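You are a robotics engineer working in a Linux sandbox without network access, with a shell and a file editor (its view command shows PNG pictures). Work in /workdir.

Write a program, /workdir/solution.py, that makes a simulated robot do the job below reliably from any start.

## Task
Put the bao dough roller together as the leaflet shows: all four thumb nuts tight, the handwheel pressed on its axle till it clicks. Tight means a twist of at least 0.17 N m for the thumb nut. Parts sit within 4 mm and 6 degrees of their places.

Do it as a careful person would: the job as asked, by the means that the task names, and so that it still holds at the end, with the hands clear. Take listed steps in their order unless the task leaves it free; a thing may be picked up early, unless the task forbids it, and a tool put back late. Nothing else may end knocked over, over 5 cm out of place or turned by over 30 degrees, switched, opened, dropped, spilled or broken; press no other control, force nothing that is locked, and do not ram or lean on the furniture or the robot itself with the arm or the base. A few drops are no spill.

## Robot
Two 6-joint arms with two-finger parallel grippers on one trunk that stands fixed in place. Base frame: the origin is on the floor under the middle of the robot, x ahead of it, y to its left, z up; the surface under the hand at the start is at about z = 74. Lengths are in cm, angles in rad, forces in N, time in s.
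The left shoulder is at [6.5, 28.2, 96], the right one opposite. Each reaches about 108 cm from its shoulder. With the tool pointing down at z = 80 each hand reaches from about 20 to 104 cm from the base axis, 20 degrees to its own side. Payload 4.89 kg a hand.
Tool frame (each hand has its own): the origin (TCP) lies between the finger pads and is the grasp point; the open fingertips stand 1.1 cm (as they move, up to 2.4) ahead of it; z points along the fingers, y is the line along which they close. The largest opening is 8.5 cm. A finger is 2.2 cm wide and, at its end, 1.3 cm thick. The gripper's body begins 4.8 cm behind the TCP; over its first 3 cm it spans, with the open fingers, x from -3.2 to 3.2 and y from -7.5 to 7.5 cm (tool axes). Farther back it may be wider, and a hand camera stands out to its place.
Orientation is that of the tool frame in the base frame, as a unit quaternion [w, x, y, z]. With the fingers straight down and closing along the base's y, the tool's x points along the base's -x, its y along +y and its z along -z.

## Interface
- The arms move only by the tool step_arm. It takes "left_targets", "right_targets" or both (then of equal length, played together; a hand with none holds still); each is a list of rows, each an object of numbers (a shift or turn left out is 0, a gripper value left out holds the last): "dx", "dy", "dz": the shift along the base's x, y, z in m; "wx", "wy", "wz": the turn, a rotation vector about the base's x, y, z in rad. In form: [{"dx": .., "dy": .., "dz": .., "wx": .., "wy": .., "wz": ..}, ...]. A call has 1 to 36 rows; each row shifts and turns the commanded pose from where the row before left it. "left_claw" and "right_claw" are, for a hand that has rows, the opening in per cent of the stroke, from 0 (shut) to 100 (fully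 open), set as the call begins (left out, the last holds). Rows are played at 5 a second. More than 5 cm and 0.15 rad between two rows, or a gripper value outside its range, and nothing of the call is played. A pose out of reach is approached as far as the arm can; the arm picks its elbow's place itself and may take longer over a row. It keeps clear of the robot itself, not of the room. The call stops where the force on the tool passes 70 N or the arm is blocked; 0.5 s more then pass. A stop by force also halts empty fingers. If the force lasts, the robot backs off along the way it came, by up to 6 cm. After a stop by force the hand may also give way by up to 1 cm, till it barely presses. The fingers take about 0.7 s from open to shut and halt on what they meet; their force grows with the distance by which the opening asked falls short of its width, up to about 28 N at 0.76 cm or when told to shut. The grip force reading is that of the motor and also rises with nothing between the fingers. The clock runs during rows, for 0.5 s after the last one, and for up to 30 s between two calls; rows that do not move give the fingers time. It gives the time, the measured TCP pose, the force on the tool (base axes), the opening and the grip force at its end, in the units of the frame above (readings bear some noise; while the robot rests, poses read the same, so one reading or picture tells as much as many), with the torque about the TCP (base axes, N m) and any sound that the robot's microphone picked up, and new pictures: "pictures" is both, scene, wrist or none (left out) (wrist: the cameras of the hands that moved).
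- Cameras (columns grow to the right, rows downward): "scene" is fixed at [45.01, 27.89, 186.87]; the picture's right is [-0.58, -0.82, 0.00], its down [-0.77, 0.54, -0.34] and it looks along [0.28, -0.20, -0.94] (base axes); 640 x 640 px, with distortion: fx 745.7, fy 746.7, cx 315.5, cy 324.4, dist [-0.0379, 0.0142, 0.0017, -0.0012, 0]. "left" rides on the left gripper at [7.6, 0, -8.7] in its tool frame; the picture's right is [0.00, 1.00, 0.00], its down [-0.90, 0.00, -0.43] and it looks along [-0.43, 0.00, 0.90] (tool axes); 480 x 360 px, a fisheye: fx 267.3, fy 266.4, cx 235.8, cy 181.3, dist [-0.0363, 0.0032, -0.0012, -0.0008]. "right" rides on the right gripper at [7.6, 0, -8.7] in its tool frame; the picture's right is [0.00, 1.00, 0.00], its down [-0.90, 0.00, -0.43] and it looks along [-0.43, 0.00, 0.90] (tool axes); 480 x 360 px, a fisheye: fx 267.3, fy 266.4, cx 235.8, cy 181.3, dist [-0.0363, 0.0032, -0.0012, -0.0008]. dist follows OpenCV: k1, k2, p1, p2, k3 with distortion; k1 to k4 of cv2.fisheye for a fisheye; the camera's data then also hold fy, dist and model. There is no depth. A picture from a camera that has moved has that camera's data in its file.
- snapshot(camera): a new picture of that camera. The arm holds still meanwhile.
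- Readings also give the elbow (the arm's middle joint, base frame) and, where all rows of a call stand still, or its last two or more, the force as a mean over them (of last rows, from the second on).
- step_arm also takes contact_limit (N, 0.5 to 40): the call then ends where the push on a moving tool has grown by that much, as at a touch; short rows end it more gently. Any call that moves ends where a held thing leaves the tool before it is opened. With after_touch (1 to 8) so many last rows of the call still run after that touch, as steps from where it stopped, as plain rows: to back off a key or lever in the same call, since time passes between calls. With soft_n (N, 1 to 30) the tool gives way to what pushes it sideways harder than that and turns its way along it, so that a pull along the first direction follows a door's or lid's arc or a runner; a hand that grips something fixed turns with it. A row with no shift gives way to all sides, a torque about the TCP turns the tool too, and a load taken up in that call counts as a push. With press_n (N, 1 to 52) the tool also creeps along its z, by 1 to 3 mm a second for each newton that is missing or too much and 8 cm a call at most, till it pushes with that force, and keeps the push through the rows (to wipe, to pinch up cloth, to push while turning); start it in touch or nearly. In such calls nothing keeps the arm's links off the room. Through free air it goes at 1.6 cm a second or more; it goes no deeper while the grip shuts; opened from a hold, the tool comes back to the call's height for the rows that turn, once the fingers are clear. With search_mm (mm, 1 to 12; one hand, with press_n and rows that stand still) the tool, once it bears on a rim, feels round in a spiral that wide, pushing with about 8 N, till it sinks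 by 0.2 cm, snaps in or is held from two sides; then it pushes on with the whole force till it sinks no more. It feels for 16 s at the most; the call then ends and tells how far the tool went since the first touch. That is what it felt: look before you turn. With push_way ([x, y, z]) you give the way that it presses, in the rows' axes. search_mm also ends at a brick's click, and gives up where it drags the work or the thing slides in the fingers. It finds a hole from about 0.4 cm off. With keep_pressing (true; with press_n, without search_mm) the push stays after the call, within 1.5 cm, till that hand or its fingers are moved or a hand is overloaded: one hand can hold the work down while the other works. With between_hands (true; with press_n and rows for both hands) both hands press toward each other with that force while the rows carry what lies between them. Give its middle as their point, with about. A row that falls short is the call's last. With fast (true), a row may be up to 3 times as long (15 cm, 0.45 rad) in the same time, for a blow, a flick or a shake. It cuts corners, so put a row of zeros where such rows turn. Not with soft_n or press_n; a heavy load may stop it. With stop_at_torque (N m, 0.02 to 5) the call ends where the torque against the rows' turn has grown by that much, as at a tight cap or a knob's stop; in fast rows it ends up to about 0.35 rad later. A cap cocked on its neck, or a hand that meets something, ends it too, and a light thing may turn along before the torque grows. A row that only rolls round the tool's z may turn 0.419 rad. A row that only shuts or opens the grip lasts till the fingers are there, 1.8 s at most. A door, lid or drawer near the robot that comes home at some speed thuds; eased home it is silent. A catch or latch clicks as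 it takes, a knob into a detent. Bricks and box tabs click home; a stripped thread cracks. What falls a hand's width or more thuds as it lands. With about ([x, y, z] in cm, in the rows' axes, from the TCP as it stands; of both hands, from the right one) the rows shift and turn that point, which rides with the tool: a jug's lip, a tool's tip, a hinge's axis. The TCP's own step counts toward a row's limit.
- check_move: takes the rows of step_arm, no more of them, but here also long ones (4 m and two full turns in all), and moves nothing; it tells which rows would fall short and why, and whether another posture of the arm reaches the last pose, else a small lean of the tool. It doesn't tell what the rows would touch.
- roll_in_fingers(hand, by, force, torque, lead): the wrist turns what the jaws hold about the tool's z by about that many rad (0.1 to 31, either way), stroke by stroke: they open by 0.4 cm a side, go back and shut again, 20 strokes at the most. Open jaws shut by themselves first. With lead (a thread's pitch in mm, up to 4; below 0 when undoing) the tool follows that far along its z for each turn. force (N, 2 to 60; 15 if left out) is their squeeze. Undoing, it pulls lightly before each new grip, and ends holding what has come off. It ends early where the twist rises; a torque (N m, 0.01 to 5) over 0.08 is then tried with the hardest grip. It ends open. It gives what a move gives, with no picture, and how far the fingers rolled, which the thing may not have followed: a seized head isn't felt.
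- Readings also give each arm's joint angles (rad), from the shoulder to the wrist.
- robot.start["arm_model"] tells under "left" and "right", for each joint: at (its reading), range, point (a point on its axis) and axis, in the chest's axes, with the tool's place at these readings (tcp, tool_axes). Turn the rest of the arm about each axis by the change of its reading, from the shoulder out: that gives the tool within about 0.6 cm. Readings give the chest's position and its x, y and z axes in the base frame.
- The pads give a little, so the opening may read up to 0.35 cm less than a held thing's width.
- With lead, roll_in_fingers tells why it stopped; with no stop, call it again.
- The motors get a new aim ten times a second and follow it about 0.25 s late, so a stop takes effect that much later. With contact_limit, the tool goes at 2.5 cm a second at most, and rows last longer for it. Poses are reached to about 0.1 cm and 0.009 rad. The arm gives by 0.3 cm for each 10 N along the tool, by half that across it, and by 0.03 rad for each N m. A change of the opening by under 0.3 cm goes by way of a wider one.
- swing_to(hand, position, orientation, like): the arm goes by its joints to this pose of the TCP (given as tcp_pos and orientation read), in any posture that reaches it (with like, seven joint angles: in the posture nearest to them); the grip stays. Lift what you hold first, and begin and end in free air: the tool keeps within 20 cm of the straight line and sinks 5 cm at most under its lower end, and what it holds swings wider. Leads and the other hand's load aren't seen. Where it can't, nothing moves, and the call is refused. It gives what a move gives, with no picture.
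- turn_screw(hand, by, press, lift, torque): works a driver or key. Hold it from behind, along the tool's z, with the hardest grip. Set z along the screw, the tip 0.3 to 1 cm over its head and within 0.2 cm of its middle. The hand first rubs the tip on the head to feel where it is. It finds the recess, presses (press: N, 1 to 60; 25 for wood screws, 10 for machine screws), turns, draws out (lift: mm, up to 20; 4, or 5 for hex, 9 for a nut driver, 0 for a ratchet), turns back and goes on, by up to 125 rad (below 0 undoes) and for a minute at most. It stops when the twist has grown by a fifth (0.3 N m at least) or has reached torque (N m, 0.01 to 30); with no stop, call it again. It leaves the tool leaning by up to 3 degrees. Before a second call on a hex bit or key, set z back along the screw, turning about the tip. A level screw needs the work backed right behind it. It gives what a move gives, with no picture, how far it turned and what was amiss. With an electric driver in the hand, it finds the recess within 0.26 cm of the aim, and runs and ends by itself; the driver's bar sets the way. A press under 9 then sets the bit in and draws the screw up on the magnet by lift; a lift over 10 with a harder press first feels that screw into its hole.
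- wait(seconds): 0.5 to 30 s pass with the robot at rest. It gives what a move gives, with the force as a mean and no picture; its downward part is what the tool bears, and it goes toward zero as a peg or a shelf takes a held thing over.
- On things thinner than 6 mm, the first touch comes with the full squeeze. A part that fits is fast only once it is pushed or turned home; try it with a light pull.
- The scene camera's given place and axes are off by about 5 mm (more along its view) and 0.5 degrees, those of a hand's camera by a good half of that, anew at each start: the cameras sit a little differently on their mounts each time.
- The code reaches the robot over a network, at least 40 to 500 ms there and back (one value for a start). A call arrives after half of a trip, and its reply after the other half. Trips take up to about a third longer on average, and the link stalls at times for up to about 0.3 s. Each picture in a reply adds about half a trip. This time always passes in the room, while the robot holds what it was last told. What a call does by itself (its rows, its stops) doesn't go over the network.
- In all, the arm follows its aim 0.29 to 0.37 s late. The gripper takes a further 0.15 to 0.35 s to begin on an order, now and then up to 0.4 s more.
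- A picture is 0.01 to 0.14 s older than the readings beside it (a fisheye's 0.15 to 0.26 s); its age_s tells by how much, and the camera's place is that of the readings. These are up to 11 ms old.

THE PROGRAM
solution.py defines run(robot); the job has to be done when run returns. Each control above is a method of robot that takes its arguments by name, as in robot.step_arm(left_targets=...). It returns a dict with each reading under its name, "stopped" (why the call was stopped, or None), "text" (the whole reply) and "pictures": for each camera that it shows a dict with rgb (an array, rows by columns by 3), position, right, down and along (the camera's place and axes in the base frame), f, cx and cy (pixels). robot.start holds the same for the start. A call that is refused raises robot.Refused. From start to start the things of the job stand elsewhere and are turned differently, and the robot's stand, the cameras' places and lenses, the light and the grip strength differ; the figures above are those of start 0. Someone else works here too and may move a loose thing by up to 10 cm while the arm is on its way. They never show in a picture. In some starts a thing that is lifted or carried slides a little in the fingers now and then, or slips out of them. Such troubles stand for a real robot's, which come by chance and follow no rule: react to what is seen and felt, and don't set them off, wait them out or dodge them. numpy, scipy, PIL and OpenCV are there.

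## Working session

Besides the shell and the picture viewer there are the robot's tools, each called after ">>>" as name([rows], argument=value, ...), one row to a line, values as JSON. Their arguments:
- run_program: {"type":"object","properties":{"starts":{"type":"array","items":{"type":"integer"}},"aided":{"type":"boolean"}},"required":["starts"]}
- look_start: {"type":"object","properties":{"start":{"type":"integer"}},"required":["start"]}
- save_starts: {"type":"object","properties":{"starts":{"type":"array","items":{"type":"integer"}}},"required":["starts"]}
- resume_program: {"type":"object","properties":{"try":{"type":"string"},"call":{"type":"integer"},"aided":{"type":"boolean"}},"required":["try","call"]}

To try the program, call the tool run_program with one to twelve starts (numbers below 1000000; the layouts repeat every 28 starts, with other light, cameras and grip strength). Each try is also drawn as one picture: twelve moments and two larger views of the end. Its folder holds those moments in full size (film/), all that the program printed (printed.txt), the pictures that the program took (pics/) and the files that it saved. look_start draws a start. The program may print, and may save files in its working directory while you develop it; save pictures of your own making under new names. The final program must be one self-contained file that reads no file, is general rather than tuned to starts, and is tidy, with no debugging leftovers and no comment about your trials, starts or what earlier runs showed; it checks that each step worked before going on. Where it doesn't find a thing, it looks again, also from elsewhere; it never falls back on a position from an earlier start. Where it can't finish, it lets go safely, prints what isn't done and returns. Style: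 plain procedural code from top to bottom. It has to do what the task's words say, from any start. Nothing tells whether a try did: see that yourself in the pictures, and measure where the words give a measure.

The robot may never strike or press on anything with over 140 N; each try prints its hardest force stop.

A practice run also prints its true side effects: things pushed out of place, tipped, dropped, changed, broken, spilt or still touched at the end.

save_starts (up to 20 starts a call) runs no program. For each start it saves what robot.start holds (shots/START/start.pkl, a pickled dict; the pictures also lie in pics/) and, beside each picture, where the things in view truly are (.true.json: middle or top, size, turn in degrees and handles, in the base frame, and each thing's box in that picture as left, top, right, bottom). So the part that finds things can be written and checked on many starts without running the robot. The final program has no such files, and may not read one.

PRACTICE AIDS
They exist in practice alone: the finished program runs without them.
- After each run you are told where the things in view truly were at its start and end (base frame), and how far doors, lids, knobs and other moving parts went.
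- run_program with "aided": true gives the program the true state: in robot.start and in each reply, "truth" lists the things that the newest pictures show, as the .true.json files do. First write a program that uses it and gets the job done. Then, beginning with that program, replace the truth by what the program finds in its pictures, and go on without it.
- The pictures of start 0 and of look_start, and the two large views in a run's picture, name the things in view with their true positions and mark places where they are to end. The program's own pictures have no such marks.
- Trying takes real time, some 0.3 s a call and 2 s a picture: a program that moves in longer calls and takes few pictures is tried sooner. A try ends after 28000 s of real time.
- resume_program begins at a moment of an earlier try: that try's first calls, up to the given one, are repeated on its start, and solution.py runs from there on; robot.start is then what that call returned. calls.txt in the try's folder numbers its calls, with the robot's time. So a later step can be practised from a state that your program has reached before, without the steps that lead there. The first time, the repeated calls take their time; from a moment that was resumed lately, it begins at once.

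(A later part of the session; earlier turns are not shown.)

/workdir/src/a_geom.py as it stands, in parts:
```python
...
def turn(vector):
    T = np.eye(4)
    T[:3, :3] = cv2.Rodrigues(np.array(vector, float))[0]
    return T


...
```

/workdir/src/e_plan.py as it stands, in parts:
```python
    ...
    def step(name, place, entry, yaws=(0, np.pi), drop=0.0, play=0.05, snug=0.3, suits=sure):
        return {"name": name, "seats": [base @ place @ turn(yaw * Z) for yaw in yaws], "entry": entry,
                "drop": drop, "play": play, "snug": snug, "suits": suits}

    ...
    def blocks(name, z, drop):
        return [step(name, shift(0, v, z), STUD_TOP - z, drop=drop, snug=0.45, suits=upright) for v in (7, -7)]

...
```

```bash
cd /workdir; cat src/d_motion.py src/e_plan.py
```

```text
# ---------------------------------------------------------------- moving

SIDE = {"left": 1, "right": -1}
DOWN = turn(np.pi * Y)
state = {}


class Trouble(Exception):
    """A step did not work."""


def order(control, **arguments):
    try:
        state["reading"] = getattr(state["robot"], control)(**arguments)
    except state["robot"].Refused as refusal:
        raise Trouble(f"{control} was refused: {refusal}")
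    dev.n += 1  #dev
    state["clicked"] |= any(sound in str(state["reading"].get("heard")) for sound in ("snap", "click"))
    return state["reading"]


def tool(hand, reading=None):
    reading = reading or state["reading"]
    w, *xyz = reading[hand + "_orientation"]
    return shift(reading[hand + "_tcp_pos"]) @ turn(Rotation.from_quat([*xyz, w]).as_rotvec())


def finger_gap(hand):
    return state["reading"][hand + "_finger_gap"]


def hand_pose(position, yaw=0.0, lean=(0, 0, 0)):
    """Fingers down, turned about the vertical by yaw and then by the level rotation vector lean."""
    return shift(position) @ turn(lean) @ turn(yaw * Z) @ DOWN


def yaw_and_lean(pose):
    lean = unit(np.array([pose[1, 2], -pose[0, 2], 0])) * tilt_of(-pose[2, 2])
    upright = turn(-lean) @ pose
    return np.arctan2(-upright[0, 1], upright[1, 1]), lean


def spare_reach(hand, pose):
    """How far the arm is from fully stretched at this pose; below 0 where it cannot take the pose."""
    wrist = pose[:3, 3] - 24.2 * pose[:3, 2] - [6, 42 * SIDE[hand], 96]
    out = np.hypot(*wrist[:2])
    if not 28 < out < 93:
        return -1.0
    heading = np.arctan2(wrist[1], wrist[0]) + SIDE[hand] * np.arcsin(13.4 / out)
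    across = np.array([-np.sin(heading), np.cos(heading), 0])
    yaw = yaw_and_lean(pose)[0]
    if abs(yaw - heading) > 2.75 or abs(yaw) > 3.0 or abs(across @ pose[:3, 2]) > 0.93:
        return -1.0
    forearm_end = wrist + 13.4 * SIDE[hand] * across - 10 * unit(np.cross(pose[:3, 2], across))
    return 81.7 - length(forearm_end) if 96 + forearm_end[2] > TABLE + 11 else -1.0


def way(a, b, step):
    """Poses from a to b, a row apart, that turn the wrist the way its range allows."""
    start, end = (np.hstack([pose[:3, 3], *yaw_and_lean(pose)]) for pose in (a, b))
    change = end - start
    n = int(max(length(change[:3]) / step, (abs(change[3]) + length(change[4:])) / 0.14)) + 1
    return [hand_pose(q[:3], q[3], q[4:]) for q in np.linspace(start, end, n + 1)[1:]]


def move(hand, *poses, step=4.0, gap=None, rest=0, gain=0.5, **options):
    """Lead the hand through the poses, then keep it still for rest rows. Gives why it stopped early, or None.

    The share gain of what the arm misses its aim by is made up for in the next move.
    """
    path = [state["aim"][hand]]
    for pose in poses:
        path += way(path[-1], pose, step)
    path += path[-1:] * rest
    if gap is not None:
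        options[hand + "_claw"] = float(np.clip(100 * gap / 8.5, 0, 100))
    pictures = options.pop("pictures", "none")
    while len(path) > 1:
        rows = [dict(zip(("dx", "dy", "dz", "wx", "wy", "wz"),
                         np.r_[(b[:3, 3] - a[:3, 3]) / 100, rotvec(b @ inv(a))].round(6).tolist()))
                for a, b in zip(path[:36], path[1:])]
        path = path[len(rows):]
        reading = order("step_arm", **{hand + "_targets": rows}, **options,
                        pictures=pictures if len(path) == 1 else "none")
        miss = inv(path[0]) @ tool(hand)
        if reading["stopped"] or length(miss[:3, 3]) > 1.0:
            dev.log("    STOP", miss[:3, 3], reading[hand + "_force"], reading[hand + "_moment"], finger_gap(hand), " | ".join(l for l in reading["text"].splitlines() if not l.startswith(("chest", "left", "right", "truth", "t:")))[:200])  #dev
            state["aim"][hand] = tool(hand)
            return reading["stopped"] or "out of reach"
        state["aim"][hand] = path[0] @ nudge(gain * np.r_[miss[:3, 3], rotvec(miss)])
    return None


# ---------------------------------------------------------------- choosing how to hold and carry

QUARTER = np.pi / 2
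HIGH = TABLE + STUD_TOP + 7.0
LOW = TABLE + 5.5
DESCENT = (0, 1.5, 3, 4.5, 6)
TILTED = [DOWN @ turn(side * X) @ turn(tilt * Y) for side in (0, -0.6, 0.6)
          for tilt in np.radians(sorted(np.arange(-67.5, 68, 7.5), key=abs))]

# Where the fingers may close on each part: the point between them, the closing line's turn from the part's y,
# the width, the height that the fingertips keep, and how much worse this hold is than the best.
HOLDS = {
    "dough tray": [((0, 0, 1.7), QUARTER, 6.6, 1.0, 0)] + [((0, v, 1.5), 0, 0.3, 0.8, 2) for v in (-5.4, 5.4)],
    "feed shelf": [((u, v, 1.3), 0, 0.3, 0.52, 0) for u in (-1.7, 1.7) for v in (-5.85, 5.85)]
    + [((0, v, 1.0), QUARTER, 7.2, 0.15, 2) for v in (-5.5, 5.5)],
    "brass block": [((0, 0, 2.0), 0, 1.6, 1.3, 0), ((0, 0, 1.8), QUARTER, 6.6, 0.6, 2)],
    "white block": [((0, 0, 3.0), 0, 1.6, 2.3, 0), ((0, 0, 2.8), QUARTER, 6.6, 1.6, 2)],
    "black block": [((0, 0, 1.9), 0, 1.6, 1.3, 0), ((0, 0, 1.6), QUARTER, 6.6, 0.5, 2)],
    "wooden roller": [((0, 0, 1.8), QUARTER, 3.6, 0.8, 0)],
    "steel roller": [((0, -0.1, 1.8), QUARTER, 3.6, 0.8, 0)],
    "finger guard": [((0, 0, 1.3), QUARTER, 1.4, 0.6, 0), ((0, 0, 1.3), 0, 5.0, 0.6, 1)],
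    "thumb nut": [((0, 0, 0.8), yaw, 2.2, 0.2, 0) for yaw in np.arange(6) * np.pi / 6],
    "handwheel": [((0, 0, 1.1), yaw, 5.6, 0.15, 0) for yaw in np.arange(6) * np.pi / 6],
}

# More holds for parts that have fallen over: the point, the turn that takes the part's y to the closing line, the width.
ALONG_X, ALONG_Y, ALONG_Z = QUARTER * Z, 0 * Z, QUARTER * X
ROUGH_HOLDS = {
    "dough tray": [((0, v, 1.2), ALONG_X, 6.6) for v in (-4, 4)] + [((u, 0, 1.1), ALONG_Z, 2.2) for u in (-2.8, 2.8)],
    "feed shelf": [((0, v, 0.5), ALONG_X, 7.2) for v in (-5.2, 0, 5.2)] + [((u, 0, 0.2), ALONG_Z, 0.4) for u in (-3, 3)],
    "finger guard": [((0, v, 0.2), ALONG_X, 6.6) for v in (-6, 0, 6)]
    + [((u, v, 0.2), ALONG_Z, 0.4) for u, v in ((-2.8, 0), (2.8, 0), (0, -7.5), (0, 7.5))],
    **{name: [((0, 0, tall / 2), ALONG_X, 6.6)] + [((u, 0, tall / 2), *across) for u in (-1.6, 1.6)
                                                   for across in ((ALONG_Y, 1.6), (ALONG_Z, tall))]
       for name, tall in (("brass block", 2.6), ("white block", 4.0), ("black block", 2.4))},
}


def lifted(pose, by):
    return shift(0, 0, by) @ pose


def aloft(pose):
    """The pose raised till the hand passes over everything."""
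    return lifted(pose, max(0, HIGH + 12 * max(0, 0.7 + pose[2, 2]) - pose[2, 3]))


def others(thing):
    return [t for t in state["things"] if t is not thing]


def within_reach(hand, pose):
    return spare_reach(hand, pose) > 1.2 and spare_reach(hand, aloft(pose)) > 1.2


def has_room(pose, gap, things, need, heights=(0,)):
    """Whether the hand, at these heights over the pose, keeps that far from the things, and clear of the table."""
    solids, own = hand_shape(gap)
    if (carry(pose, own)[:, 2] - TABLE < np.where(own[:, 2] < -3, need, 0.1)).any():
        return False
    for thing in sorted(things, key=lambda t: length(t["pose"][:3, 3] - pose[:3, 3])):
        if gap_to([thing], pose[None, :3, 3])[0] < 16:
            for height in heights:
                at = inv(thing["pose"]) @ lifted(pose, height)
                if (distance(thing["solids"], carry(at, own)).min() < need
                        or distance(solids, carry(inv(at), thing["edges"][:, :3])).min() < need):
                    return False
    return True


@cache
def grips(name):
    """All ways to hold a part: the tool's pose in the part's frame, the width and a cost."""
    found = []
    for point, yaw, width, floor, cost in HOLDS[name]:
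        for tilt in np.radians([0, -8, 8, -15, 15, -22, 22, -30, 30, -38, 38]):
            depth = (point[2] - floor - 1.1 * abs(np.sin(tilt))) / np.cos(tilt)
            for flip in (0, np.pi):
                pose = hand_pose(point, yaw + flip) @ turn(tilt * Y) @ shift(0, 0, depth - tip_length(width))
                found.append({"pose": pose, "width": width, "tilt": abs(tilt), "cost": cost + 4 * abs(tilt)})
    return found


@cache
def rough_grips(name):
    """Ways to hold a fallen part from any side, as in grips."""
    holds = [(point, yaw * Z, width) for point, yaw, width, _, _ in HOLDS[name]] + ROUGH_HOLDS.get(name, [])
    return [{"pose": shift(point) @ turn(across) @ turn(tilt * Y) @ turn(flip * Z) @ shift(0, 0, depth - tip_length(width)),
             "width": width, "cost": 1.2 - depth}
            for (point, across, width), flip in product(holds, (0, np.pi))
            for tilt, depth in product(np.radians(np.arange(0, 360, 7.5)), (1.2, 0.7, 0.3, -0.1))]


def awkward(hand, pose):
    """A cost for a wrist turned far round, for reaching across and for a stretched arm."""
    return (0.1 * yaw_and_lean(pose)[0] ** 2 - 0.01 * SIDE[hand] * pose[1, 3]
            + 0.1 * max(0, 4 - spare_reach(hand, aloft(pose))))


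def opening(pose, width, things):
    """The widest of some openings that leaves the fingers room to come down to this pose, or None."""
    for spare, need in ((1.8, 0.5), (1.2, 0.4), (0.7, 0.3)):
        gap = min(width + spare, 8.5)
        if has_room(pose, gap, things, need, DESCENT):
            return gap
    return None


def release_height(thing, seat, grip, most):
    """How far over its seat the thing must be let go so that the hand keeps clear, or None if over most."""
    for height in np.arange(0, most + 0.01, 0.2):
        if has_room(lifted(seat @ grip["pose"], height), min(grip["width"] + 0.5, 8.5), others(thing), 0.12):
            return height
    return None


def endings(thing, step):
    """The hands and grips that can put the thing into its seat, each with its handiest seat."""
    found = []
    for hand in SIDE:
        for grip in filter(step["suits"], grips(thing["name"])):
            seats = [seat for seat in step["seats"] if within_reach(hand, seat @ grip["pose"])]
            for seat in sorted(seats, key=lambda seat: awkward(hand, seat @ grip["pose"])):
                drop = release_height(thing, seat, grip, step["drop"])
                if drop is not None:
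                    found.append({**step, "hand": hand, "grip": grip, "seat": seat, "drop": drop,
                                  "cost": grip["cost"] + awkward(hand, seat @ grip["pose"])})
                    break
    return found


def takes(pose, plans, things):
    """Those of the plans that can take up a part at this pose, the best first, with the fingers' opening."""
    plans = [plan for plan in plans if within_reach(plan["hand"], pose @ plan["grip"]["pose"])]
    for plan in sorted(plans, key=lambda plan: plan["cost"] + awkward(plan["hand"], pose @ plan["grip"]["pose"])):
        gap = opening(pose @ plan["grip"]["pose"], plan["grip"]["width"], things)
        if gap is not None:
            yield {**plan, "gap": gap}


def any_grip(thing, hands=SIDE):
    return [{"hand": hand, "grip": grip, "cost": grip["cost"]} for hand in hands for grip in grips(thing["name"])]


def free_places(things):
    places = np.array([(x, y, TABLE) for x in range(61, 92, 2) for y in range(-44, 45, 2)], float)
    return places[gap_to(things, places + 0.5 * Z) > 3]


def plan_halfway(thing, finishes, coming):
    """A plan that takes the thing to a free spot from which one of the finishes can take it on, or None.

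    coming: things that will be in the way by then.
    """
    base, rest = state["base"], others(thing) + coming
    starts = [plan for hand in SIDE for plan in islice(takes(thing["pose"], any_grip(thing, [hand]), others(thing)), 6)]
    starts.sort(key=lambda plan: plan["cost"])
    places = sorted(free_places(rest), key=lambda p: length(p - base[:3, 3]) + 0.3 * length(p - thing["pose"][:3, 3]))
    spots = [shift(place) @ turn(k * np.pi / 4 * Z) for place in places for k in range(8)]

    @cache
    def serves(k, clear):
        return (gap_to(rest, carry(spots[k], thing["edges"][::3, :3])).min() > clear
                and any(takes(spots[k], finishes, rest)))

    for clear, plan in product((2.5, 1.2), starts):
        for k, spot in enumerate(spots):
            pose = spot @ plan["grip"]["pose"]
            if (within_reach(plan["hand"], pose) and serves(k, clear)
                    and has_room(pose, plan["gap"], rest, 0.3 * clear, DESCENT)):
                return {**plan, "seat": spot}
    return None


def most_upright(name, grip):
    """The cost of the best lie in which this grip can put a part down with the hand clear of the table, and that lie."""
    def cost(lie):
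        lands_upright = (np.abs(lie[2, :2]) * size[2] < 0.65 * size[:2] * lie[2, 2]).all()
        return 2.5 * tilt_of(lie[2, 2]) + 4 * (not lands_upright)

    size = np.ptp(SHAPES[name]["frame"], axis=0)
    lies = [tilted @ inv(grip["pose"]) for tilted in TILTED]
    for lie in sorted(lies, key=cost):
        lie = grounded(name, lie)
        if has_room(lifted(lie @ grip["pose"], TABLE - 0.05), grip["width"], [], 0.7):
            return cost(lie), lie
    return np.inf, None


def plan_righting(thing):
    """A plan that takes a fallen part to a free spot and turns it upright, or as far that way as it goes, or None."""
    def wrist_is_clear(pose):
        wrist = carry(pose, [(0, 0, -17), (0, 0, -24.2)])
        return gap_to(rest, wrist).min() > 7 and (abs(wrist[0, 1]) < 48 or wrist[0, 2] > TABLE + 15)

    rest, plans = others(thing), []
    for grip in rough_grips(thing["name"]):
        pose = thing["pose"] @ grip["pose"]
        if pose[2, 2] < -0.6 and has_room(pose, grip["width"] + 0.3, [thing], 0.05) and wrist_is_clear(pose):
            cost, lie = most_upright(thing["name"], grip)
            cost += grip["cost"] + tilt_of(-pose[2, 2])
            plans += [{"hand": hand, "grip": grip, "lie": lie, "cost": cost} for hand in SIDE if lie is not None]
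    places = free_places(rest)
    room = np.min([gap_to(rest, places + 0.5 * Z), places[:, 0] - LOW_CORNER[0], 50 - np.abs(places[:, 1])], 0)
    places = places[np.argsort(0.05 * length(places - thing["pose"][:3, 3]) - np.minimum(room, 11))[:80]]
    for plan in takes(thing["pose"], plans, state["things"]):
        for place, k in product(places, range(8)):
            spot = shift(place) @ turn(k * np.pi / 4 * Z) @ plan["lie"]
            pose = spot @ plan["grip"]["pose"]
            if (within_reach(plan["hand"], pose) and wrist_is_clear(pose)
                    and gap_to(rest, corners(thing["name"], spot)).min() > 1.5
                    and has_room(pose, plan["gap"], rest, 0.5, DESCENT)):
                return {**plan, "seat": spot}
    return None


def steps(base):
    """The leaflet's steps, each with the part and its seats.

    entry: the height over the seat at which the part first meets something; drop: how far it may be left to slide home;
    play: the step by which to feel round where it catches; snug: how high it may seem to stand when it is home;
    suits: which grips can put it in.
    """
    def step(name, place, entry, yaws=(0, np.pi), drop=0.0, play=0.05, snug=0.3, suits=sure):
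        return {"name": name, "seats": [base @ place @ turn(yaw * Z) for yaw in yaws], "entry": entry,
                "drop": drop, "play": play, "snug": snug, "suits": suits}

    def sure(grip):
        return grip["cost"] - 4 * grip["tilt"] < 1.5

    def upright(grip):
        return grip["cost"] == 0

    def slanting(grip):
        return grip["tilt"] > 0.5 and abs(grip["pose"][1, 1]) > 0.99 and grip["pose"][0, 2] > 0

    def blocks(name, z, drop):
        return [step(name, shift(0, v, z), STUD_TOP - z, drop=drop, snug=0.45, suits=upright) for v in (7, -7)]

    return [step("dough tray", shift(7.48, 0, 0.8), 0.7, play=0.13, snug=0.22, suits=None),
            step("feed shelf", shift(-7.1, 0, 4.6), 1.3, play=0.07),
            *blocks("brass block", 0.8, 3.2),
            step("wooden roller", shift(0, 0, 1.6), 1.8, play=0.1, snug=0.35),
            *blocks("white block", 3.4, 0.6),
            step("steel roller", shift(0, 0, 5.6), 1.8, yaws=[0], play=0.1, snug=0.35),
            *blocks("black block", 7.4, 1.2),
            step("finger guard", shift(0, 0, 9.8), STUD_TOP - 9.8, snug=0.13),
            *[step("thumb nut", shift(u, v, 10.2), STUD_TOP - 10.2, yaws=np.arange(12) * np.pi / 6, suits=upright)
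              for u, v in STUDS],
            step("handwheel", shift(0, -9.3, 7.4) @ turn(QUARTER * X) @ turn(-QUARTER * Z), 1.3, yaws=[0], play=0.1,
                 suits=slanting)]
```

```bash
cd /workdir; cat src/f_look.py src/g_act.py
```

```text
# ---------------------------------------------------------------- looking round

PARTS = (["finger guard", "feed shelf", "dough tray", "handwheel", "wooden roller", "steel roller"]
         + ["brass block", "white block", "black block"] * 2 + ["thumb nut"] * 4)


def go(hand, *poses, **options):
    stopped = move(hand, *poses, **options)
    if stopped:
        raise Trouble(f"the {hand} hand was stopped: {stopped}")


def travel(hand, pose, **options):
    """Up, across above everything, and down to the pose."""
    go(hand, aloft(state["aim"][hand]), aloft(pose), pose, **options)


def view_of(hand, reading):
    return make_view(reading["pictures"][hand], tool(hand, reading), state["mount"][hand], reading[hand + "_finger_gap"])


def look(hand, *poses, **options):
    go(hand, *poses, rest=2, pictures="wrist", **options)
    return view_of(hand, state["reading"])


def park(hand):
    parked = hand_pose((54, 44 * SIDE[hand], 102))
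    if length(tool(hand)[:3, 3] - parked[:3, 3]) > 1:
        travel(hand, parked)


def use(hand):
    park("left" if hand == "right" else "right")


def sweep(yaw):
    """Each hand pictures its half of the table. Gives (hand, reading) for each picture."""
    shots = []
    for hand, side in SIDE.items():
        use(hand)
        for x, y, lean in ((68, 38, 0), (88, 37, 0.2), (86, 12, 0.2), (68, 12, 0)):
            travel(hand, hand_pose((x, y * side, 97), yaw * side, -lean * Y), gap=8.5, rest=2, pictures="wrist")
            shots.append((hand, state["reading"]))
    return shots


def views_of(shots):
    return [view_of(*shot) for shot in shots]


def views_round(spot, near):
    """Views of a spot from three sides, from this near if there is room."""
    hand, views = "left" if spot[1] > 0 else "right", []
    use(hand)
    for yaw in (-1.9, 0, 1.9):
        for far, lean in product(range(near, 24, 3), (0, 0.2, 0.4, 0.6)):
            pose = hand_pose(spot, yaw, -lean * Y) @ shift(4, 0, -far)
            if pose[2, 3] > TABLE + 8 and within_reach(hand, pose) and has_room(pose, 8.5, state["things"], 2, DESCENT):
                travel(hand, pose, gap=8.5, rest=2, pictures="wrist")
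                views.append(view_of(hand, state["reading"]))
                break
    return views


def find_base():
    """Find the roller's base and calibrate each hand's camera on it. Gives the pictures of the table."""
    shots = []
    for yaw in (0, 1.2, -1.2):
        shots += sweep(yaw)
        base = find("base", search_area(views_of(shots), LOW_CORNER, HIGH_CORNER), [], yaws=0.6)
        if base:
            break
    else:
        raise Trouble("the roller's base is not to be seen")
    for hand in ("right", "left"):
        use(hand)
        views, side = views_of(shot for shot in shots if shot[0] == hand), SIDE[hand]
        for dx, dy, yaw, tilt in ((0, 0, QUARTER * side, 0.1), (-2, 0, 0, 0), (0, 3 * side, -QUARTER * side, -0.2)):
            views.append(look(hand, hand_pose(base["pose"][:3, 3] + [dx, dy, 16], yaw) @ turn(tilt * Y)))
        base["pose"], correction, support = calibrate(views, base["pose"])
        dev.log("calibrated", hand, base["pose"][:2, 3], rotvec(base["pose"]), correction[:3, 3], support)  #dev
        if support < 0.5:
            raise Trouble("the roller's base is not to be made out")
        state["mount"][hand] = state["mount"][hand] @ correction
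    state["base"] = base["pose"]
    state["things"].append(base)
    return shots


def find_stands(area):
    """Find the leaflet, which stands behind the base, and the rest that the rollers lie on."""
    things, off = state["things"], area["spots"] - state["base"][:3, 3]
    behind = {**area, "spots": area["spots"][(off[:, 0] > 14) & (np.abs(off[:, 1]) < 25)]}
    leaflet = find("leaflet", behind, things, [turn(-np.pi / 3 * Y)], 0.3)
    things += [leaflet] * bool(leaflet)
    rest = find("full rest", area, things)
    dev.log("stands", bool(leaflet), bool(rest))  #dev
    if rest:
        things.append(thing_at("rest", rest["pose"]))
        for name, x in (("wooden roller", -3.3), ("steel roller", 3.3)):
            roller = thing_at(name, rest["pose"] @ shift(x, 0, 0.5))
            things += [roller] * still_there(roller, area["views"])


def loose(name=None):
    return [t for t in state["things"] if t["name"] in PARTS and not t["fitted"] and name in (None, t["name"])]


def missing():
    names = [t["name"] for t in state["things"]]
    return [name for k, name in enumerate(PARTS) if names.count(name) <= PARTS[:k].count(name)]


def still_there(thing, views):
    pose, support = fit(thing, thing["pose"], views, ON_TABLE, others(thing))
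    dev.log("    stock", thing["name"], round(support, 2), level=2)  #dev
    if support > 0.45:
        thing["pose"] = pose
    return support > 0.45


def take_stock():
    """Find the base and all that lies on the table, if need be with more pictures from elsewhere."""
    views = views_of(find_base())
    area = search_area(views, LOW_CORNER, HIGH_CORNER)
    find_stands(area)
    for yaw in (1.2, -1.2, None):
        for name in missing():
            thing = find(name, area, state["things"])
            state["things"] += [thing] * bool(thing)
            dev.log("found", name, *([thing["pose"][:3, 3], dev.err(thing)] if thing else [None]))  #dev
        if yaw and missing():
            views += views_of(sweep(yaw))
            area = search_area(views, LOW_CORNER, HIGH_CORNER)


def hunt(name, last):
    """Look for a part round the pose that it last had, first from afar and then closely."""
    guesses = [lifted(last, -fall) for fall in np.arange(0, last[2, 3] - TABLE + 0.4, 0.8)]
    spot, views = np.array([*middle(name, last)[:2], TABLE + 2]), []
    for reach, near in ((14, 16), (3, 9)):
        views += views_round(spot, near)
        dev.keep_hunt(name, last, guesses, spot, reach, views)  #dev
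        area = search_area(views, spot[:2] - reach, spot[:2] + reach, state["things"])
        thing = find_fallen(name, area, state["things"], guesses)
        if not thing:
            return
        guesses, spot = [thing["pose"]], middle(name, thing["pose"])
    dev.overlay(views[-1], thing, thing["pose"], "hunt")  #dev
    state["things"].append(thing)


def look_again():
    """Check all loose parts, and search for those that have moved: round their last places, then everywhere."""
    views = views_of(sweep(0))
    for thing in loose():
        if thing["disturbed"] or not still_there(thing, views):
            state["things"] = others(thing)
            hunt(thing["name"], thing["pose"])
    for yaw in (1.2, -1.2):
        if missing():
            views += views_of(sweep(yaw))
        for name in missing():
            area = search_area(views, LOW_CORNER, HIGH_CORNER)
            area["spots"] = area["spots"][gap_to(state["things"], area["spots"] + 0.4 * Z) > 0.3]
            thing = find_fallen(name, area, state["things"], [])
            if thing:
                hunt(name, thing["pose"])


# ---------------------------------------------------------------- handling

IN_HAND = (0.03, 0.02, 0.4, 0.01, 0.04, 0.003)
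IN_SEAT = (0.2, 0.2, 0.25, 0.03, 0.03, 0.02)
ON_STUD = (0.03, 0.03, 0.4, 0, 0, 0)
TIGHT, PITCH, THREAD_START = 0.24, 1.25, 0.75


def over(seat, height):
    return seat @ shift(0, 0, height)


def sight(thing, views, leeway=ON_TABLE):
    """Correct the thing's pose from new views; the last of them must show it about where it should be."""
    pose = fit(thing, thing["pose"], views, leeway, others(thing))[0]
    support = fit(thing, pose, views[-1:], 0.2 * np.array(leeway), others(thing))[1]
    off = length(pose[:3, 3] - thing["pose"][:3, 3])
    dev.log("    sight", thing["name"], pose[:3, 3], "off", round(off, 3), "support", round(support, 2), dev.err({**thing, "pose": pose}))  #dev
    dev.overlay(views[-1], thing, pose, f"s{support:.2f} o{off:.2f}")  #dev
    if support < 0.33 or off > 1:
        raise Trouble(f"the {thing['name']} is not where it should be")
    thing["pose"] = pose


def pick(thing, plan):
    """Close the fingers on the thing. Gives the load: the plan with the thing and its pose in the tool's frame."""
    hand, grip = plan["hand"], plan["grip"]["pose"]
    thing["disturbed"] = True
    use(hand)
    travel(hand, aloft(thing["pose"] @ grip), gap=plan["gap"])
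    views = [look(hand, lifted(thing["pose"] @ grip, 6))]
    sight(thing, views)
    views.append(look(hand, thing["pose"] @ grip, step=0.6, contact_limit=6))
    sight(thing, views)
    go(hand, thing["pose"] @ grip)
    go(hand, gap=0, rest=1, gain=0)
    go(hand, rest=2, gain=0)
    dev.log("    gap", finger_gap(hand), state["reading"][hand + "_gripper_force"], state["reading"][hand + "_force"])  #dev
    if not holding(plan):
        go(hand, gap=plan["gap"], rest=1, gain=0)
        raise Trouble(f"the fingers missed the {thing['name']}")
    off = (inv(tool(hand)) @ thing["pose"] @ grip)[:3, 3]
    state["load"] = {**plan, "thing": thing, "held": shift(off * [1, 0, 1]) @ inv(grip),
                     "home": thing["pose"] if stands(thing) else plan["seat"]}
    return state["load"]


def stands(thing):
    return thing["pose"][2, 2] > 0.9999 and thing["pose"][2, 3] < TABLE + 0.51


def holding(plan):
    return max(plan["grip"]["width"] - 0.5, 0.12) < finger_gap(plan["hand"]) < plan["grip"]["width"] + 0.4


def check_hold(load, view):
    """See how the thing sits in the fingers now: it may have slid down, sagged or fallen out."""
    hand, thing = load["hand"], load["thing"]
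    if not holding(load):
        dev.log("    LOST", finger_gap(hand), [q for q in state["reading"].get("truth", []) if q["name"] == thing["name"]])  #dev
        raise Trouble(f"the {thing['name']} has slipped out")
    axes = view["tool"] @ shift(0, 0, tip_length(finger_gap(hand)) - 0.6)
    level = unit(np.cross(axes[:3, 1], Z))
    axes[:3, :3] = np.c_[level, axes[:3, 1], np.cross(level, axes[:3, 1])]
    pose, support = fit(thing, view["tool"] @ load["held"], [view], IN_HAND, (), axes)
    dev.log("    in hand", (pose - view["tool"] @ load["held"])[:3, 3], rotvec(inv(view["tool"]) @ pose @ inv(load["held"])), "support", round(support, 2), "gap", finger_gap(hand), dev.err({**thing, "pose": pose}), "prior", dev.err({**thing, "pose": view["tool"] @ load["held"]}))  #dev
    dev.overlay(view, thing, pose, f"h{support:.2f}")  #dev
    if support > 0.3:
        load["held"] = inv(view["tool"]) @ pose


def tool_for(load, pose):
    return pose @ inv(load["held"])


def height_over(load, seat):
    return (inv(seat) @ tool(load["hand"]) @ load["held"])[2, 3]


def bring(load, pose):
    """Carry the load to this pose, no higher than it takes to pass over everything, and look at it there."""
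    hand, thing = load["hand"], load["thing"]
    points = np.vstack([hand_shape(load["grip"]["width"])[1][::4], corners(thing["name"], load["held"])[::2]])
    path = [state["aim"][hand]] + way(state["aim"][hand], tool_for(load, pose), 2.5)
    heights = []
    for at in path:
        swept = carry(at, points)
        lift = LOW - swept[:, 2].min()
        while gap_to(others(thing), swept + lift * Z).min() < 1.3:
            lift += 0.7
        heights.append(at[2, 3] + lift)
    heights = maximum_filter1d([path[0][2, 3], *heights, path[-1][2, 3]], 5)[1:-1]
    heights = np.minimum(np.maximum.accumulate(heights), np.maximum.accumulate(heights[::-1])[::-1])
    raised = [lifted(at, height - at[2, 3]) for at, height in zip(path, heights)]
    go(hand, raised[0], step=0.8, contact_limit=20)
    dev.carry(load, raised)  #dev
    check_hold(load, look(hand, *raised[1:], path[-1], step=2.8))


def release(load, wider=0.5):
    """Open the fingers and draw back. Gives a view of the thing."""
    hand = load["hand"]
    go(hand, gap=load["grip"]["width"] + wider, rest=1, gain=0)
    state["load"] = None
    go(hand, lifted(state["aim"][hand], 2), step=1)
    return look(hand, lifted(tool(hand), 4))


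def set_down(load, spot):
    """Put the load down on the table. Gives a view of it."""
    bring(load, lifted(spot, 4.5))
    if not move(load["hand"], tool_for(load, lifted(spot, 1)), step=0.6, contact_limit=6):
        move(load["hand"], tool_for(load, lifted(spot, -0.5)), step=0.15, contact_limit=4)
    load["thing"]["pose"] = spot
    return release(load, load["gap"] - load["grip"]["width"])


def approach(load, pose):
    """Bring the load along its z to the pose in short stages, so that the arm's steady error is averaged out."""
    for k in range(1, 6):
        if move(load["hand"], tool_for(load, over(pose, 0.3 * (5 - k))), gain=1 / k, contact_limit=10):
            break


def lower(load, seat, height, step, limit):
    """Lower the load to this height over the seat, or till it bears on something. Gives the height reached."""
    hand = load["hand"]
    move(hand, tool_for(load, over(seat, height)), step=step, gain=0.2, contact_limit=limit)
    dev.log("    down", (inv(seat) @ tool(hand) @ load["held"])[:3, 3], state["reading"][hand + "_force"])  #dev
    if height_over(load, seat) > height + 0.55 or not holding(load):
        check_hold(load, look(hand, gain=0))
    return height_over(load, seat)


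def spiral(load, k):
    return load["seat"] @ shift(load["play"] * np.sqrt(k) * np.array([np.cos(2.4 * k), np.sin(2.4 * k), 0]))


def insert(load, goal, beyond, limit):
    """Lower the load to the goal height over its seat, feeling round for the way wherever it catches."""
    bring(load, over(load["seat"], load["entry"] + 2))
    approach(load, over(load["seat"], load["entry"] + 0.3))
    for k in range(12):
        height = lower(load, spiral(load, k), goal - beyond, 0.15, limit)
        if height < goal + load["snug"]:
            return
        move(load["hand"], tool_for(load, over(spiral(load, k + 1), height + 0.5)), step=0.3, contact_limit=15)
    raise Trouble(f"the {load['name']} does not go in")


def check_seat(thing, seat, views):
    thing["pose"] = seat
    sight(thing, views, IN_SEAT)
    points = thing["edges"][:, :3]
    off = carry(inv(seat) @ thing["pose"], points) - points
    dev.log("    seated", (inv(seat) @ thing["pose"])[:3, 3], np.degrees(rotvec(inv(seat) @ thing["pose"])), "top", off[:, 2].max().round(2), "side", length(off[:, :2]).max().round(2))  #dev
    return off[:, 2].max() < 0.36 and length(off[:, :2]).max() < 0.55


def put(load):
    """Thread the thing onto its studs or pins, or lay it into its bed, and see that it sits."""
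    hand = load["hand"]
    insert(load, load["drop"], 0.1 if load["drop"] else 0.25, 10)
    load["thing"]["pose"] = load["seat"]
    views = [release(load), look(hand, aloft(tool(hand)), aloft(tool(hand)) @ shift(0, 7, 0))]
    if not check_seat(load["thing"], load["seat"], views):
        raise Trouble(f"the {load['name']} does not sit right")


def screw(load):
    """Set the nut on its stud and run it down till the twist twice rises to the torque asked for."""
    hand, thing, seat = load["hand"], load["thing"], load["seat"]
    if not begun(thing, load):
        insert(load, THREAD_START, 0.25, 6)
    tight = 0
    for _ in range(9):
        thing["pose"] = over(seat, max(height_over(load, seat), 0))
        state["load"] = None
        reading = order("roll_in_fingers", hand=hand, by=12.5, force=15, torque=TIGHT, lead=PITCH)
        dev.text(height_over(load, seat), yaw_and_lean(tool(hand))[0], yaw_and_lean(state["aim"][hand])[0])  #dev
        tight = tight + 1 if "rose to the torque" in (reading["stopped"] or "") else 0
        state["aim"][hand] = tool(hand)
        sight(thing, [look(hand, gain=0)], ON_STUD)
        height = (inv(seat) @ thing["pose"])[2, 3]
        if tight == 2:
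            break
        load["held"] = inv(load["grip"]["pose"])
        go(hand, tool_for(load, over(seat, max(height, 0.1))), step=0.2, contact_limit=8)
    if tight < 2 or height > THREAD_START:
        raise Trouble("the thumb nut does not run down")
    go(hand, lifted(state["aim"][hand], 3), step=1)


def press(load):
    """Push the handwheel onto the axle till it clicks, try it with a light pull, and leave the roller centred."""
    hand, seat, clear = load["hand"], load["seat"], load["entry"] + 2.2
    outward = seat[:3, 2]
    if not begun(load["thing"], load):
        bring(load, over(seat, clear))
        approach(load, over(seat, load["entry"] + 0.6))
    for k in range(4):
        lower(load, spiral(load, k), 0.1, 0.1, 6)
        order("step_arm", **{hand + "_targets": [{"dx": 0}] * 10}, press_n=25, search_mm=4, push_way=(-outward).tolist())
        dev.text(height_over(load, seat), list(state["reading"]))  #dev
        state["aim"][hand] = tool(hand)
        stopped = move(hand, shift(1.6 * outward) @ tool(hand), step=0.06, contact_limit=4)
        dev.text(height_over(load, seat))  #dev
        if stopped and state["clicked"] and holding(load):
            go(hand, shift(-0.3 * outward) @ tool(hand), step=0.1)
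            go(hand, gap=7, rest=1, gain=0)
            state["load"] = None
            look(hand, tool(hand) @ shift(0, 0, -6), step=1)  #dev
            return go(hand, tool(hand) @ shift(0, 0, -6), step=1)
        check_hold(load, look(hand, gain=0))
    move(hand, tool_for(load, over(seat, clear)), step=0.3, contact_limit=10)
    raise Trouble("the handwheel does not click on")


# ---------------------------------------------------------------- the job

def let_go():
    """Put down what a hand still holds, and raise both hands."""
    load = state["load"]
    if load:
        hand = load["hand"]
        move(hand, rest=4, gain=0)
        load["thing"]["pose"] = tool(hand) @ load["held"]
        if holding(load):
            try:
                set_down(load, load["home"])
            except Trouble as trouble:
                print(trouble)
                load["thing"]["pose"] = tool(hand) @ load["held"]
                move(hand, gap=load["gap"], rest=1, gain=0)
    state["load"] = None
    for hand in SIDE:
        if tool(hand)[2, 3] < HIGH - 1:
            move(hand, aloft(tool(hand)), step=1, contact_limit=15)


def begun(thing, step):
    """Whether the thing is already in line with its seat and no higher than its entry."""
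    off = inv(step["seats"][0]) @ thing["pose"]
    return length(off[:2, 3]) < 0.5 and off[2, 2] > 0.98 and off[2, 3] < step["entry"] + 0.2


def set_upright(thing):
    """Stand a fallen part up on the table, in several turns if need be. Gives it as it was found again."""
    for _ in range(4):
        if stands(thing):
            return thing
        plan = plan_righting(thing)
        dev.plan("righting", plan)  #dev
        if plan is None:
            raise Trouble(f"there is no way to take the fallen {thing['name']}")
        set_down(pick(thing, plan), plan["seat"])
        state["things"] = others(thing)
        hunt(thing["name"], plan["seat"])
        if thing["name"] in missing():
            raise Trouble(f"the {thing['name']} is not to be seen")
        thing = state["things"][-1]
    raise Trouble(f"the {thing['name']} does not stand up")


def stage(thing, step, obstacles):
    """Move the thing to a spot from which it can go straight to its seat."""
    plan = plan_halfway(thing, endings(thing, step), obstacles)
    dev.plan("halfway", plan)  #dev
    if plan is None:
        raise Trouble(f"there is no way to take the {thing['name']}")
    sight(thing, [set_down(pick(thing, plan), plan["seat"])])
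    thing["disturbed"] = False


def make_room(steps):
    """Move the parts that could no longer be taken once the roller stands."""
    finished = [thing_at(step["name"], step["seats"][0]) for step in steps[:-1]]
    for step in {step["name"]: step for step in steps[2:]}.values():
        for thing in loose(step["name"]):
            thing = set_upright(thing)
            if not next(takes(thing["pose"], any_grip(thing), [state["things"][0]] + finished), None):
                dev.log("MAKE ROOM", thing["name"])  #dev
                stage(thing, step, finished)


def fit_part(step):
    name, seat = step["name"], step["seats"][0]
    work = {"thumb nut": screw, "handwheel": press}.get(name, put)
    if not loose(name):
        raise Trouble(f"no {name} is to be seen")
    thing = min(loose(name), key=lambda t: length(t["pose"][:3, 3] - seat[:3, 3]) + 100 * stands(t))
    dev.log("STEP", name, thing["pose"][:3, 3])  #dev
    if begun(thing, step) and work is put:
        found = thing["pose"]
        if check_seat(thing, seat, views_round(middle(name, seat), 9)):
            return thing.update(pose=seat, fitted=True)
        thing["pose"] = found
    finishes = endings(thing, step)
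    if begun(thing, step) and work is not put:
        thing["pose"] = over(seat, (inv(seat) @ thing["pose"])[2, 3])
    else:
        thing = set_upright(thing)
        if not next(takes(thing["pose"], finishes, others(thing)), None):
            stage(thing, step, [])
    plan = next(takes(thing["pose"], finishes, others(thing)), None)
    dev.plan("direct", plan)  #dev
    if plan is None:
        raise Trouble(f"there is no way to take the {name}")
    work(pick(thing, plan))
    thing.update(pose=plan["seat"], fitted=True)


def persist(action, *arguments):
    """Try an action; where it fails, let go, look round and try again. Tells whether it worked."""
    for attempt in range(7):
        try:
            if attempt:
                let_go()
                look_again()
            action(*arguments)
            return True
        except Trouble as trouble:
            print(trouble)
            dev.log("TROUBLE", trouble)  #dev
    return False


def run(robot):
    state.update(robot=robot, reading=robot.start, aim={}, mount={}, things=[], load=None, clicked=False)
    for hand in SIDE:
        state["aim"][hand] = tool(hand)
        state["mount"][hand] = MOUNT
    to_do = steps(np.eye(4))
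    try:
        take_stock()
        to_do = steps(state["base"])
        persist(make_room, to_do)
        to_do = dev.select(to_do)  #dev
        while to_do and persist(fit_part, to_do[0]):
            to_do.pop(0)
        let_go()
        for hand in SIDE:
            park(hand)
    except Trouble as trouble:
        print(trouble)
        let_go()
    print("Not fitted: " + ", ".join(step["name"] for step in to_do) if to_do else "The roller is put together.")
```

```bash
cd /workdir; cat tmp/devlib.py tmp/x_drop.py tmp/lib.py tmp/t7.py tmp/t9.py tmp/t8.py tmp/ov.py tmp/z.py; ls runs | tail -30
```

```text
import pickle, time, types, sys
np.set_printoptions(precision=3, suppress=True, linewidth=200)
dev = types.SimpleNamespace(level=1, n=0, t0=time.time(), lines=[])
def _log(*a, level=1):
    if level > dev.level: return
    t = state.get("reading", {}).get("t", 0) if "state" in globals() else 0
    with open("log.txt", "a") as f:
        print(f"[{t:7.1f} c{dev.n}]", *a, file=f)
dev.log = _log
def _draw(view, bodies, s=3, others=(), crop=True, size=None, gamma=0.8):
    im = cv2.resize((255 * (view['rgb'] / 255.) ** gamma).astype(np.uint8), None, fx=s, fy=s, interpolation=cv2.INTER_CUBIC)
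    allp = []
    for shape, pose in bodies:
        e = visible_edges(view, shape, pose, others)
        if not len(e): continue
        px = (project(view, carry(pose, e[:, :3])) + 0.5) * s - 0.5; allp.append(px)
        for p in px: cv2.circle(im, (int(p[0] * 8), int(p[1] * 8)), 8, (0, 255, 0), -1, cv2.LINE_AA, 3)
    if crop and allp:
        a = np.vstack(allp); c = (a.min(0) + a.max(0)) / 2; r = (a.max(0) - a.min(0)).max() / 2 + 20 * s
        im = cv2.getRectSubPix(im, (int(2 * r), int(2 * r)), (float(c[0]), float(c[1])))
    if size: im = cv2.resize(im, (size, size) if crop else (size, size * 3 // 4), interpolation=cv2.INTER_AREA)
    return im
dev.draw = _draw
def _sheet(ims, path, cols=4):
    h = max(i.shape[0] for i in ims); w = max(i.shape[1] for i in ims)
    M = np.zeros((h * ((len(ims) + cols - 1) // cols), w * cols, 3), np.uint8)
    for k, i in enumerate(ims): M[(k // cols) * h:(k // cols) * h + i.shape[0], (k % cols) * w:(k % cols) * w + i.shape[1]] = i
    cv2.imwrite(path, M[:, :, ::-1])
dev.sheet = _sheet
dev.keep = True
dev.tiles = []
dev.last = None
def _truth_pose(q):
    n = q['name']; yaw = np.radians(q['yaw']); c = np.array(q['centre'])
    return c
def _err(t):
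    T = state["reading"].get("truth") or []
    T = [q for q in T if q["name"] == t["name"]]
    if not T: return ""
    h = {"dough tray": 1.1, "feed shelf": 1.0, "brass block": 1.3, "white block": 2, "black block": 1.2, "wooden roller": 1.8,
         "steel roller": 1.8, "finger guard": 1.0, "thumb nut": 0.7, "handwheel": 2.1}[t["name"]]
    c = carry(t["pose"], [0, -1.2 * (t["name"] == "steel roller"), h])
    q = min(T, key=lambda q: length(c - q["centre"]))
    return f"err {(c - q['centre']).round(2)} tilt {q['tilt']}"
dev.err = _err
def _overlay(view, shape, pose, text):
    light = {k: v for k, v in view.items() if k not in ("image", "clear")}
    if dev.keep: pickle.dump((light, shape["name"], pose, text, [(t["name"], t["pose"]) for t in others(shape)]), open(f"v{dev.n:04d}_{len(dev.tiles):03d}.pkl", "wb"))
    im = _draw(view, [(shape, pose)], s=3, size=320)
    cv2.putText(im, f"c{dev.n} {text}", (3, 14), 0, 0.5, (255, 0, 255), 1, cv2.LINE_AA)
    cv2.imwrite(f"o{dev.n:04d}_{len(dev.tiles):03d}.jpg", im[:, :, ::-1]); dev.tiles.append(0)
dev.overlay = _overlay
def _plan(kind, p):
    if p is None: return dev.log("  plan", kind, None)
    dev.log("  plan", kind, p["hand"], "tilt", round(np.degrees(p["grip"].get("tilt", 0))), "width", p["grip"]["width"], "gap", round(p["gap"], 1), "drop", round(p.get("drop", 0), 1), "seat", p["seat"][:3, 3], "up", p["seat"][2, :3], "cost", round(p["cost"], 2))
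dev.plan = _plan
def _text(*a):
    r = state["reading"]
    skip = ("chest", "truth", "t:", "left_joint", "right_joint", "left_elbow", "right_elbow", "left_orient", "right_orient")
    dev.log("    TEXT", *a, " | ".join(l for l in r["text"].splitlines() if not l.startswith(skip))[:900])
dev.text = _text

dev.select = lambda steps: steps[:dev.last]
dev.carry = lambda load, path: dev.log("    carry", len(path), "heights", np.array([corners(load["thing"]["name"], p @ load["held"])[:, 2].min() - TABLE for p in path[::3]]).round(0))
def _keep_hunt(name, last, guesses, spot, reach, views):
    light = [{k: v for k, v in view.items() if k not in ("image", "clear")} for view in views]
    for l, v in zip(light, views): l["clear"] = v["clear"].astype(np.uint8)
    pickle.dump((name, last, guesses, spot, reach, light, [(t["name"], t["pose"], t["fitted"]) for t in state["things"]], state["reading"].get("truth")), open(f"h{dev.n:04d}.pkl", "wb"))
dev.keep_hunt = _keep_hunt
_carry = dev.carry
dev.dropped = set()
def _dropper(load, path):
    _carry(load, path)
    if not hasattr(dev, "rng"):
        dev.rng = np.random.default_rng(int(1000 * abs(state["robot"].start["left_tcp_pos"][0]) + DROP_SEED))
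    key = sum(t["fitted"] for t in state["things"])
    if key in dev.dropped or "lie" in load or "seats" not in load or dev.rng.random() > DROP_P:
        return
    dev.dropped.add(key)
    k = int(dev.rng.uniform(0.15, 1.0) * len(path))
    hand = load["hand"]
    k0 = max(0, k - 3)
    if k0: go(hand, *path[1:k0 + 1], step=2.8)
    move(hand, *path[k0:k + 1], step=2.8, gap=load["grip"]["width"] + 1.2, gain=0)
    move(hand, gap=0, rest=3, gain=0)
    dev.log("DROPPED", load["thing"]["name"], "at", (tool(hand) @ load["held"])[:3, 3], k, len(path))
    raise Trouble("test drop")
dev.carry = _dropper
DROP_P, DROP_SEED = 1.0, 1
import re
for f in ('src/a_geom.py','tmp/devlib.py','src/b_parts.py','src/c_vision.py','src/c2_find.py','src/d_motion.py','src/e_plan.py','src/f_look.py','src/g_act.py'): exec(compile(open('/workdir/'+f).read(),f,'exec'))
dev.log=lambda *a,level=1: print(*a) if level<=dev.level else None
draw,sheet=dev.draw,dev.sheet
import glob,json
MOUNT=nudge(np.array([7.63,0,-8.68,-0.3487,-0.3487,1.5415]))
def loadpic(path):
    c=json.load(open(path+'.json')); c['rgb']=cv2.imread(path+'.png')[:,:,::-1].copy(); return c
def truth_pose(q):
    n=q['name']; yaw=np.radians(q['yaw']); c=np.array(q['centre'])
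    if 'block' in n or n in('dough tray','feed shelf','finger guard'): yaw+=np.pi/2
    P=shift(c[0],c[1],74.5 if 'roller' in n else 74)@turn(yaw*Z)
    if n=='steel roller': P=P@shift(0,1.2,0)
    return P
def loadv(f):
    light,name,pose,text,oth=pickle.load(open(f,'rb'))
    v=dict(light); v['image']=cv2.GaussianBlur(v['rgb'].astype(np.float32),(0,0),0.6)
    return v,name,pose,text,[{**SHAPES[n],'name':n,'pose':p} for n,p in oth]
import sys; sys.path.insert(0,'tmp')
from lib import *
import pickle,time
L=pickle.load(open('tmp/layouts.pkl','rb'))
def setup(k):
    bx,by,T=L[k]
    base=shift(74.5 if bx<77.5 else 79.5,by,74)
    things=[{**SHAPES['base'],'name':'base','pose':base},{**SHAPES['leaflet'],'name':'leaflet','pose':base@shift(28.5,0,0)@turn(-np.pi/3*Y)}]
    for q in T:
        if q['name'] in SHAPES: things.append({**SHAPES[q['name']],'name':q['name'],'pose':truth_pose(q),'fitted':False})
    w=[t for t in things if t['name']=='wooden roller'][0]['pose']
    things.append({**SHAPES['rest'],'name':'rest','pose':w@shift(3.3,0,-0.5)})
    state.update(things=things,base=base)
    return base,things
if __name__=='__main__':
  for k in map(int,sys.argv[1:]):
    base,things=setup(k); out=[]; t0=time.time()
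    S=steps(base); fin=[thing_at(s['name'],s['seats'][0]) for s in S[:-1]]
    for step in S[2:]:
        for thing in [t for t in things if t['name']==step['name']]:
            if not next(takes(thing['pose'],any_grip(thing),[things[0]]+fin),None):
                t1=time.time(); h=plan_halfway(thing,endings(thing,step),fin); out.append(f"EARLY {thing['name']} {thing['pose'][:2,3]} {h and h['seat'][:2,3]} {time.time()-t1:.0f}s")
                if h: thing['pose']=h['seat']
    for step in S:
        loose=[t for t in things if t['name']==step['name'] and not t['fitted']]
        if not loose: out.append('MISSING '+step['name']); continue
        thing=min(loose,key=lambda t: length(t['pose'][:3,3]-step['seats'][0][:3,3]))
        t1=time.time()
        F=endings(thing,step); p=next(takes(thing['pose'],F,others(thing)),None)
        if p is None:
            h=plan_halfway(thing,F,[])
            if h is None: out.append(f"NONE {step['name']} {thing['pose'][:2,3]} {rotvec(thing['pose'])[2]:.2f} base {base[:2,3]} F{len(F)}"); thing['pose']=step['seats'][0]; thing['fitted']=True; continue
            thing['pose']=h['seat']; p=next(takes(thing['pose'],F,others(thing)),None)
            out.append(f"{step['name'].split()[0]}({h['hand'][0]}{round(np.degrees(h['grip']['tilt']))}>{p['hand'][0]} {time.time()-t1:.0f}s)")
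        thing['pose']=p['seat']; thing['fitted']=True
    print(k,f'{time.time()-t0:.0f}s',*out,flush=True)
import sys; sys.path.insert(0,'tmp')
from t7 import *
rng=np.random.default_rng(int(sys.argv[1]))
cases=[('dough tray',180,0),('dough tray',90,1),('dough tray',15,0),('feed shelf',180,0),('feed shelf',90,1),('brass block',90,0),('brass block',180,0),('brass block',90,1),('white block',90,0),('black block',90,0),('black block',180,0),('finger guard',180,0),('finger guard',150,1),('finger guard',164,0),('thumb nut',90,0),('handwheel',151,1),('handwheel',-151,1),('handwheel',90,1),('steel roller',10,0)]
for name,deg,ax in cases:
    base,things=setup(int(sys.argv[1]))
    t=[t for t in things if t['name']==name][0]
    for _ in range(200):
        p=shift(rng.uniform(62,92),rng.uniform(-30,30),74)@turn(rng.uniform(-3,3)*Z)@grounded(name,turn(np.radians(deg)*np.eye(3)[ax]))
        if gap_to(others(t),corners(name,p)).min()>1: break
    t['pose']=p; t0=time.time()
    h=plan_righting(t)
    if h is None: print(name,deg,ax,p[:2,3],'NONE',round(time.time()-t0)); continue
    print(name,deg,ax,p[:2,3].round(),h['hand'],'w',h['grip']['width'],'depth',round(1.2-h['grip']['cost'],1),'pick tilt',round(np.degrees(np.arccos(-(p@h['grip']['pose'])[2,2]))),'put tilt',round(np.degrees(np.arccos(-(h['seat']@h['grip']['pose'])[2,2]))),'left',round(np.degrees(np.arccos(min(1,h['seat'][2,2])))),'at',h['seat'][:2,3].round(),f'{time.time()-t0:.0f}s',flush=True)
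import sys; sys.path.insert(0,'tmp')
from lib import *
import lib,pickle,time
for s in sys.argv[1:]:
    truth,log=pickle.load(open(f'runs/009_start{s}/survey.pkl','rb'))
    t=time.time()
    state.update(mount={h:MOUNT for h in SIDE},things=[],reading={'truth':truth})
    shots=log[:4]+log[7:11]
    base=find('base',search_area(views_of(shots),LOW_CORNER,HIGH_CORNER),[],yaws=0.6)
    print('base',round(time.time()-t))
    for h,l in (('left',log[:7]),('right',log[7:])):
        base['pose'],c,sup=calibrate(views_of(l),base['pose']); state['mount'][h]=MOUNT@c
    state['base']=base['pose']; state['things'].append(base)
    lib.find_base=lambda: shots
    take_stock()
    w=[q for q in truth if q['name']=='handwheel'][0]; print(s,'time',round(time.time()-t),'wheel yaw',np.degrees(rotvec(loose('handwheel')[0]['pose'])[2]),w)
import sys,glob,cv2,numpy as np,re
d=sys.argv[1]; lo=int(sys.argv[2]) if len(sys.argv)>2 else 0; hi=int(sys.argv[3]) if len(sys.argv)>3 else 99999
pat=sys.argv[4] if len(sys.argv)>4 else None
fs=[f for f in sorted(glob.glob(d+'/o*.jpg')+glob.glob(d+'/*/o[0-9]*.jpg')) if lo<=int(re.search(r'o(\d{4})_',f).group(1))<=hi]
ims=[cv2.imread(f) for f in fs][:30]; cols=min(6,len(ims))
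h=max(i.shape[0] for i in ims); w=max(i.shape[1] for i in ims)
M=np.zeros((h*((len(ims)+cols-1)//cols),w*cols,3),np.uint8)
for k,i in enumerate(ims): M[(k//cols)*h:(k//cols)*h+i.shape[0],(k%cols)*w:(k%cols)*w+i.shape[1]]=i
cv2.imwrite('/workdir/tmp/a.png',M)
import sys,pickle,cv2,numpy as np
ims=[]
for f in sys.argv[1:]:
    light,name,pose,text,oth=pickle.load(open(f,'rb'))
    im=(255*(light['rgb']/255.)**0.7).astype(np.uint8).copy()
    cv2.putText(im,f[-24:],(3,14),0,0.5,(255,0,255),1)
    ims.append(im)
while len(ims)%4: ims.append(ims[0]*0)
cv2.imwrite('tmp/a.png',np.vstack([np.hstack(ims[i:i+4]) for i in range(0,len(ims),4)])[:,:,::-1])
009_start7
010_start7
011_start7
012_start7
013_start7
014_start7
015_start7
016_start7
017_start7
018_start7
019_start7
020_start7
021_start7
022_start3
022_start7
023_start13
023_start16
023_start22
023_start5
024_start5
025_start0
025_start13
025_start16
025_start17
025_start22
025_start5
026_start1
026_start13
026_start20
026_start9
```

```bash
cd /workdir; python3 - <<'E'
p='src/e_plan.py'; s=open(p).read()
a='''    def step(name, place, entry, yaws=(0, np.pi), drop=0.0, play=0.05, snug=0.3, suits=sure):
        return {"name": name, "seats": [base @ place @ turn(yaw * Z) for yaw in yaws], "entry": entry,
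                "drop": drop, "play": play, "snug": snug, "suits": suits}

'''
s=s.replace(a,'')
s=s.replace('    def blocks(name, z, drop):',a+'    def blocks(name, z, drop):')
open(p,'w').write(s)
E
python3 -m pyflakes --version; python3 -m pylint --version; grep -rh "heard" runs/025_start0/log.txt | head -3 | cut -c1-700; ls runs/025_start0 | grep -v '^[ov][0-9]' | head -20; df -h /workdir | tail -1; du -sh runs
```

```text
[ 1587.1 c462]     TEXT -0.41909112676161264 left_tcp_pos: [53.93, 43.98, 101.9] | left_force: [0.6, 0.6, -0.5] | left_mean force: [0.2, 0.13, -0.17] | left_moment: [-0.01, 0.0, 0.0] | left_finger_gap: 3.25 | left_gripper_force: 0.0 | right_tcp_pos: [74.54, -9.42, 82.23] | right_force: [-1.1, -0.5, -0.9] | right_mean force: [-2.57, -7.94, -0.14] | right_moment: [-0.01, 0.01, -0.06] | right_finger_gap: 5.63 | right_gripper_force: 27.3 | right joints allow a turn about the tool's z of: [4.538, -1.396] | the right tool went since the first touch: [-0.01, 0.08, 0.02] | heard: snap | stopped in row 8 (right hand): it sank and bears again, or is held from two sides; the commanded pose is now the m
calls.txt
film
film.png
log.txt
pics
printed.txt
solution.py
state00_c17.pkl
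state01_c83.pkl
state02_c102.pkl
state03_c122.pkl
state04_c142.pkl
state05_c162.pkl
state06_c183.pkl
state07_c203.pkl
state08_c223.pkl
state09_c244.pkl
state10_c264.pkl
state11_c284.pkl
state12_c323.pkl
/dev/vda        252G  2.7G   79G   4% /
908M	runs
python3.13: No module named pyflakes
python3.13: No module named pylint
```

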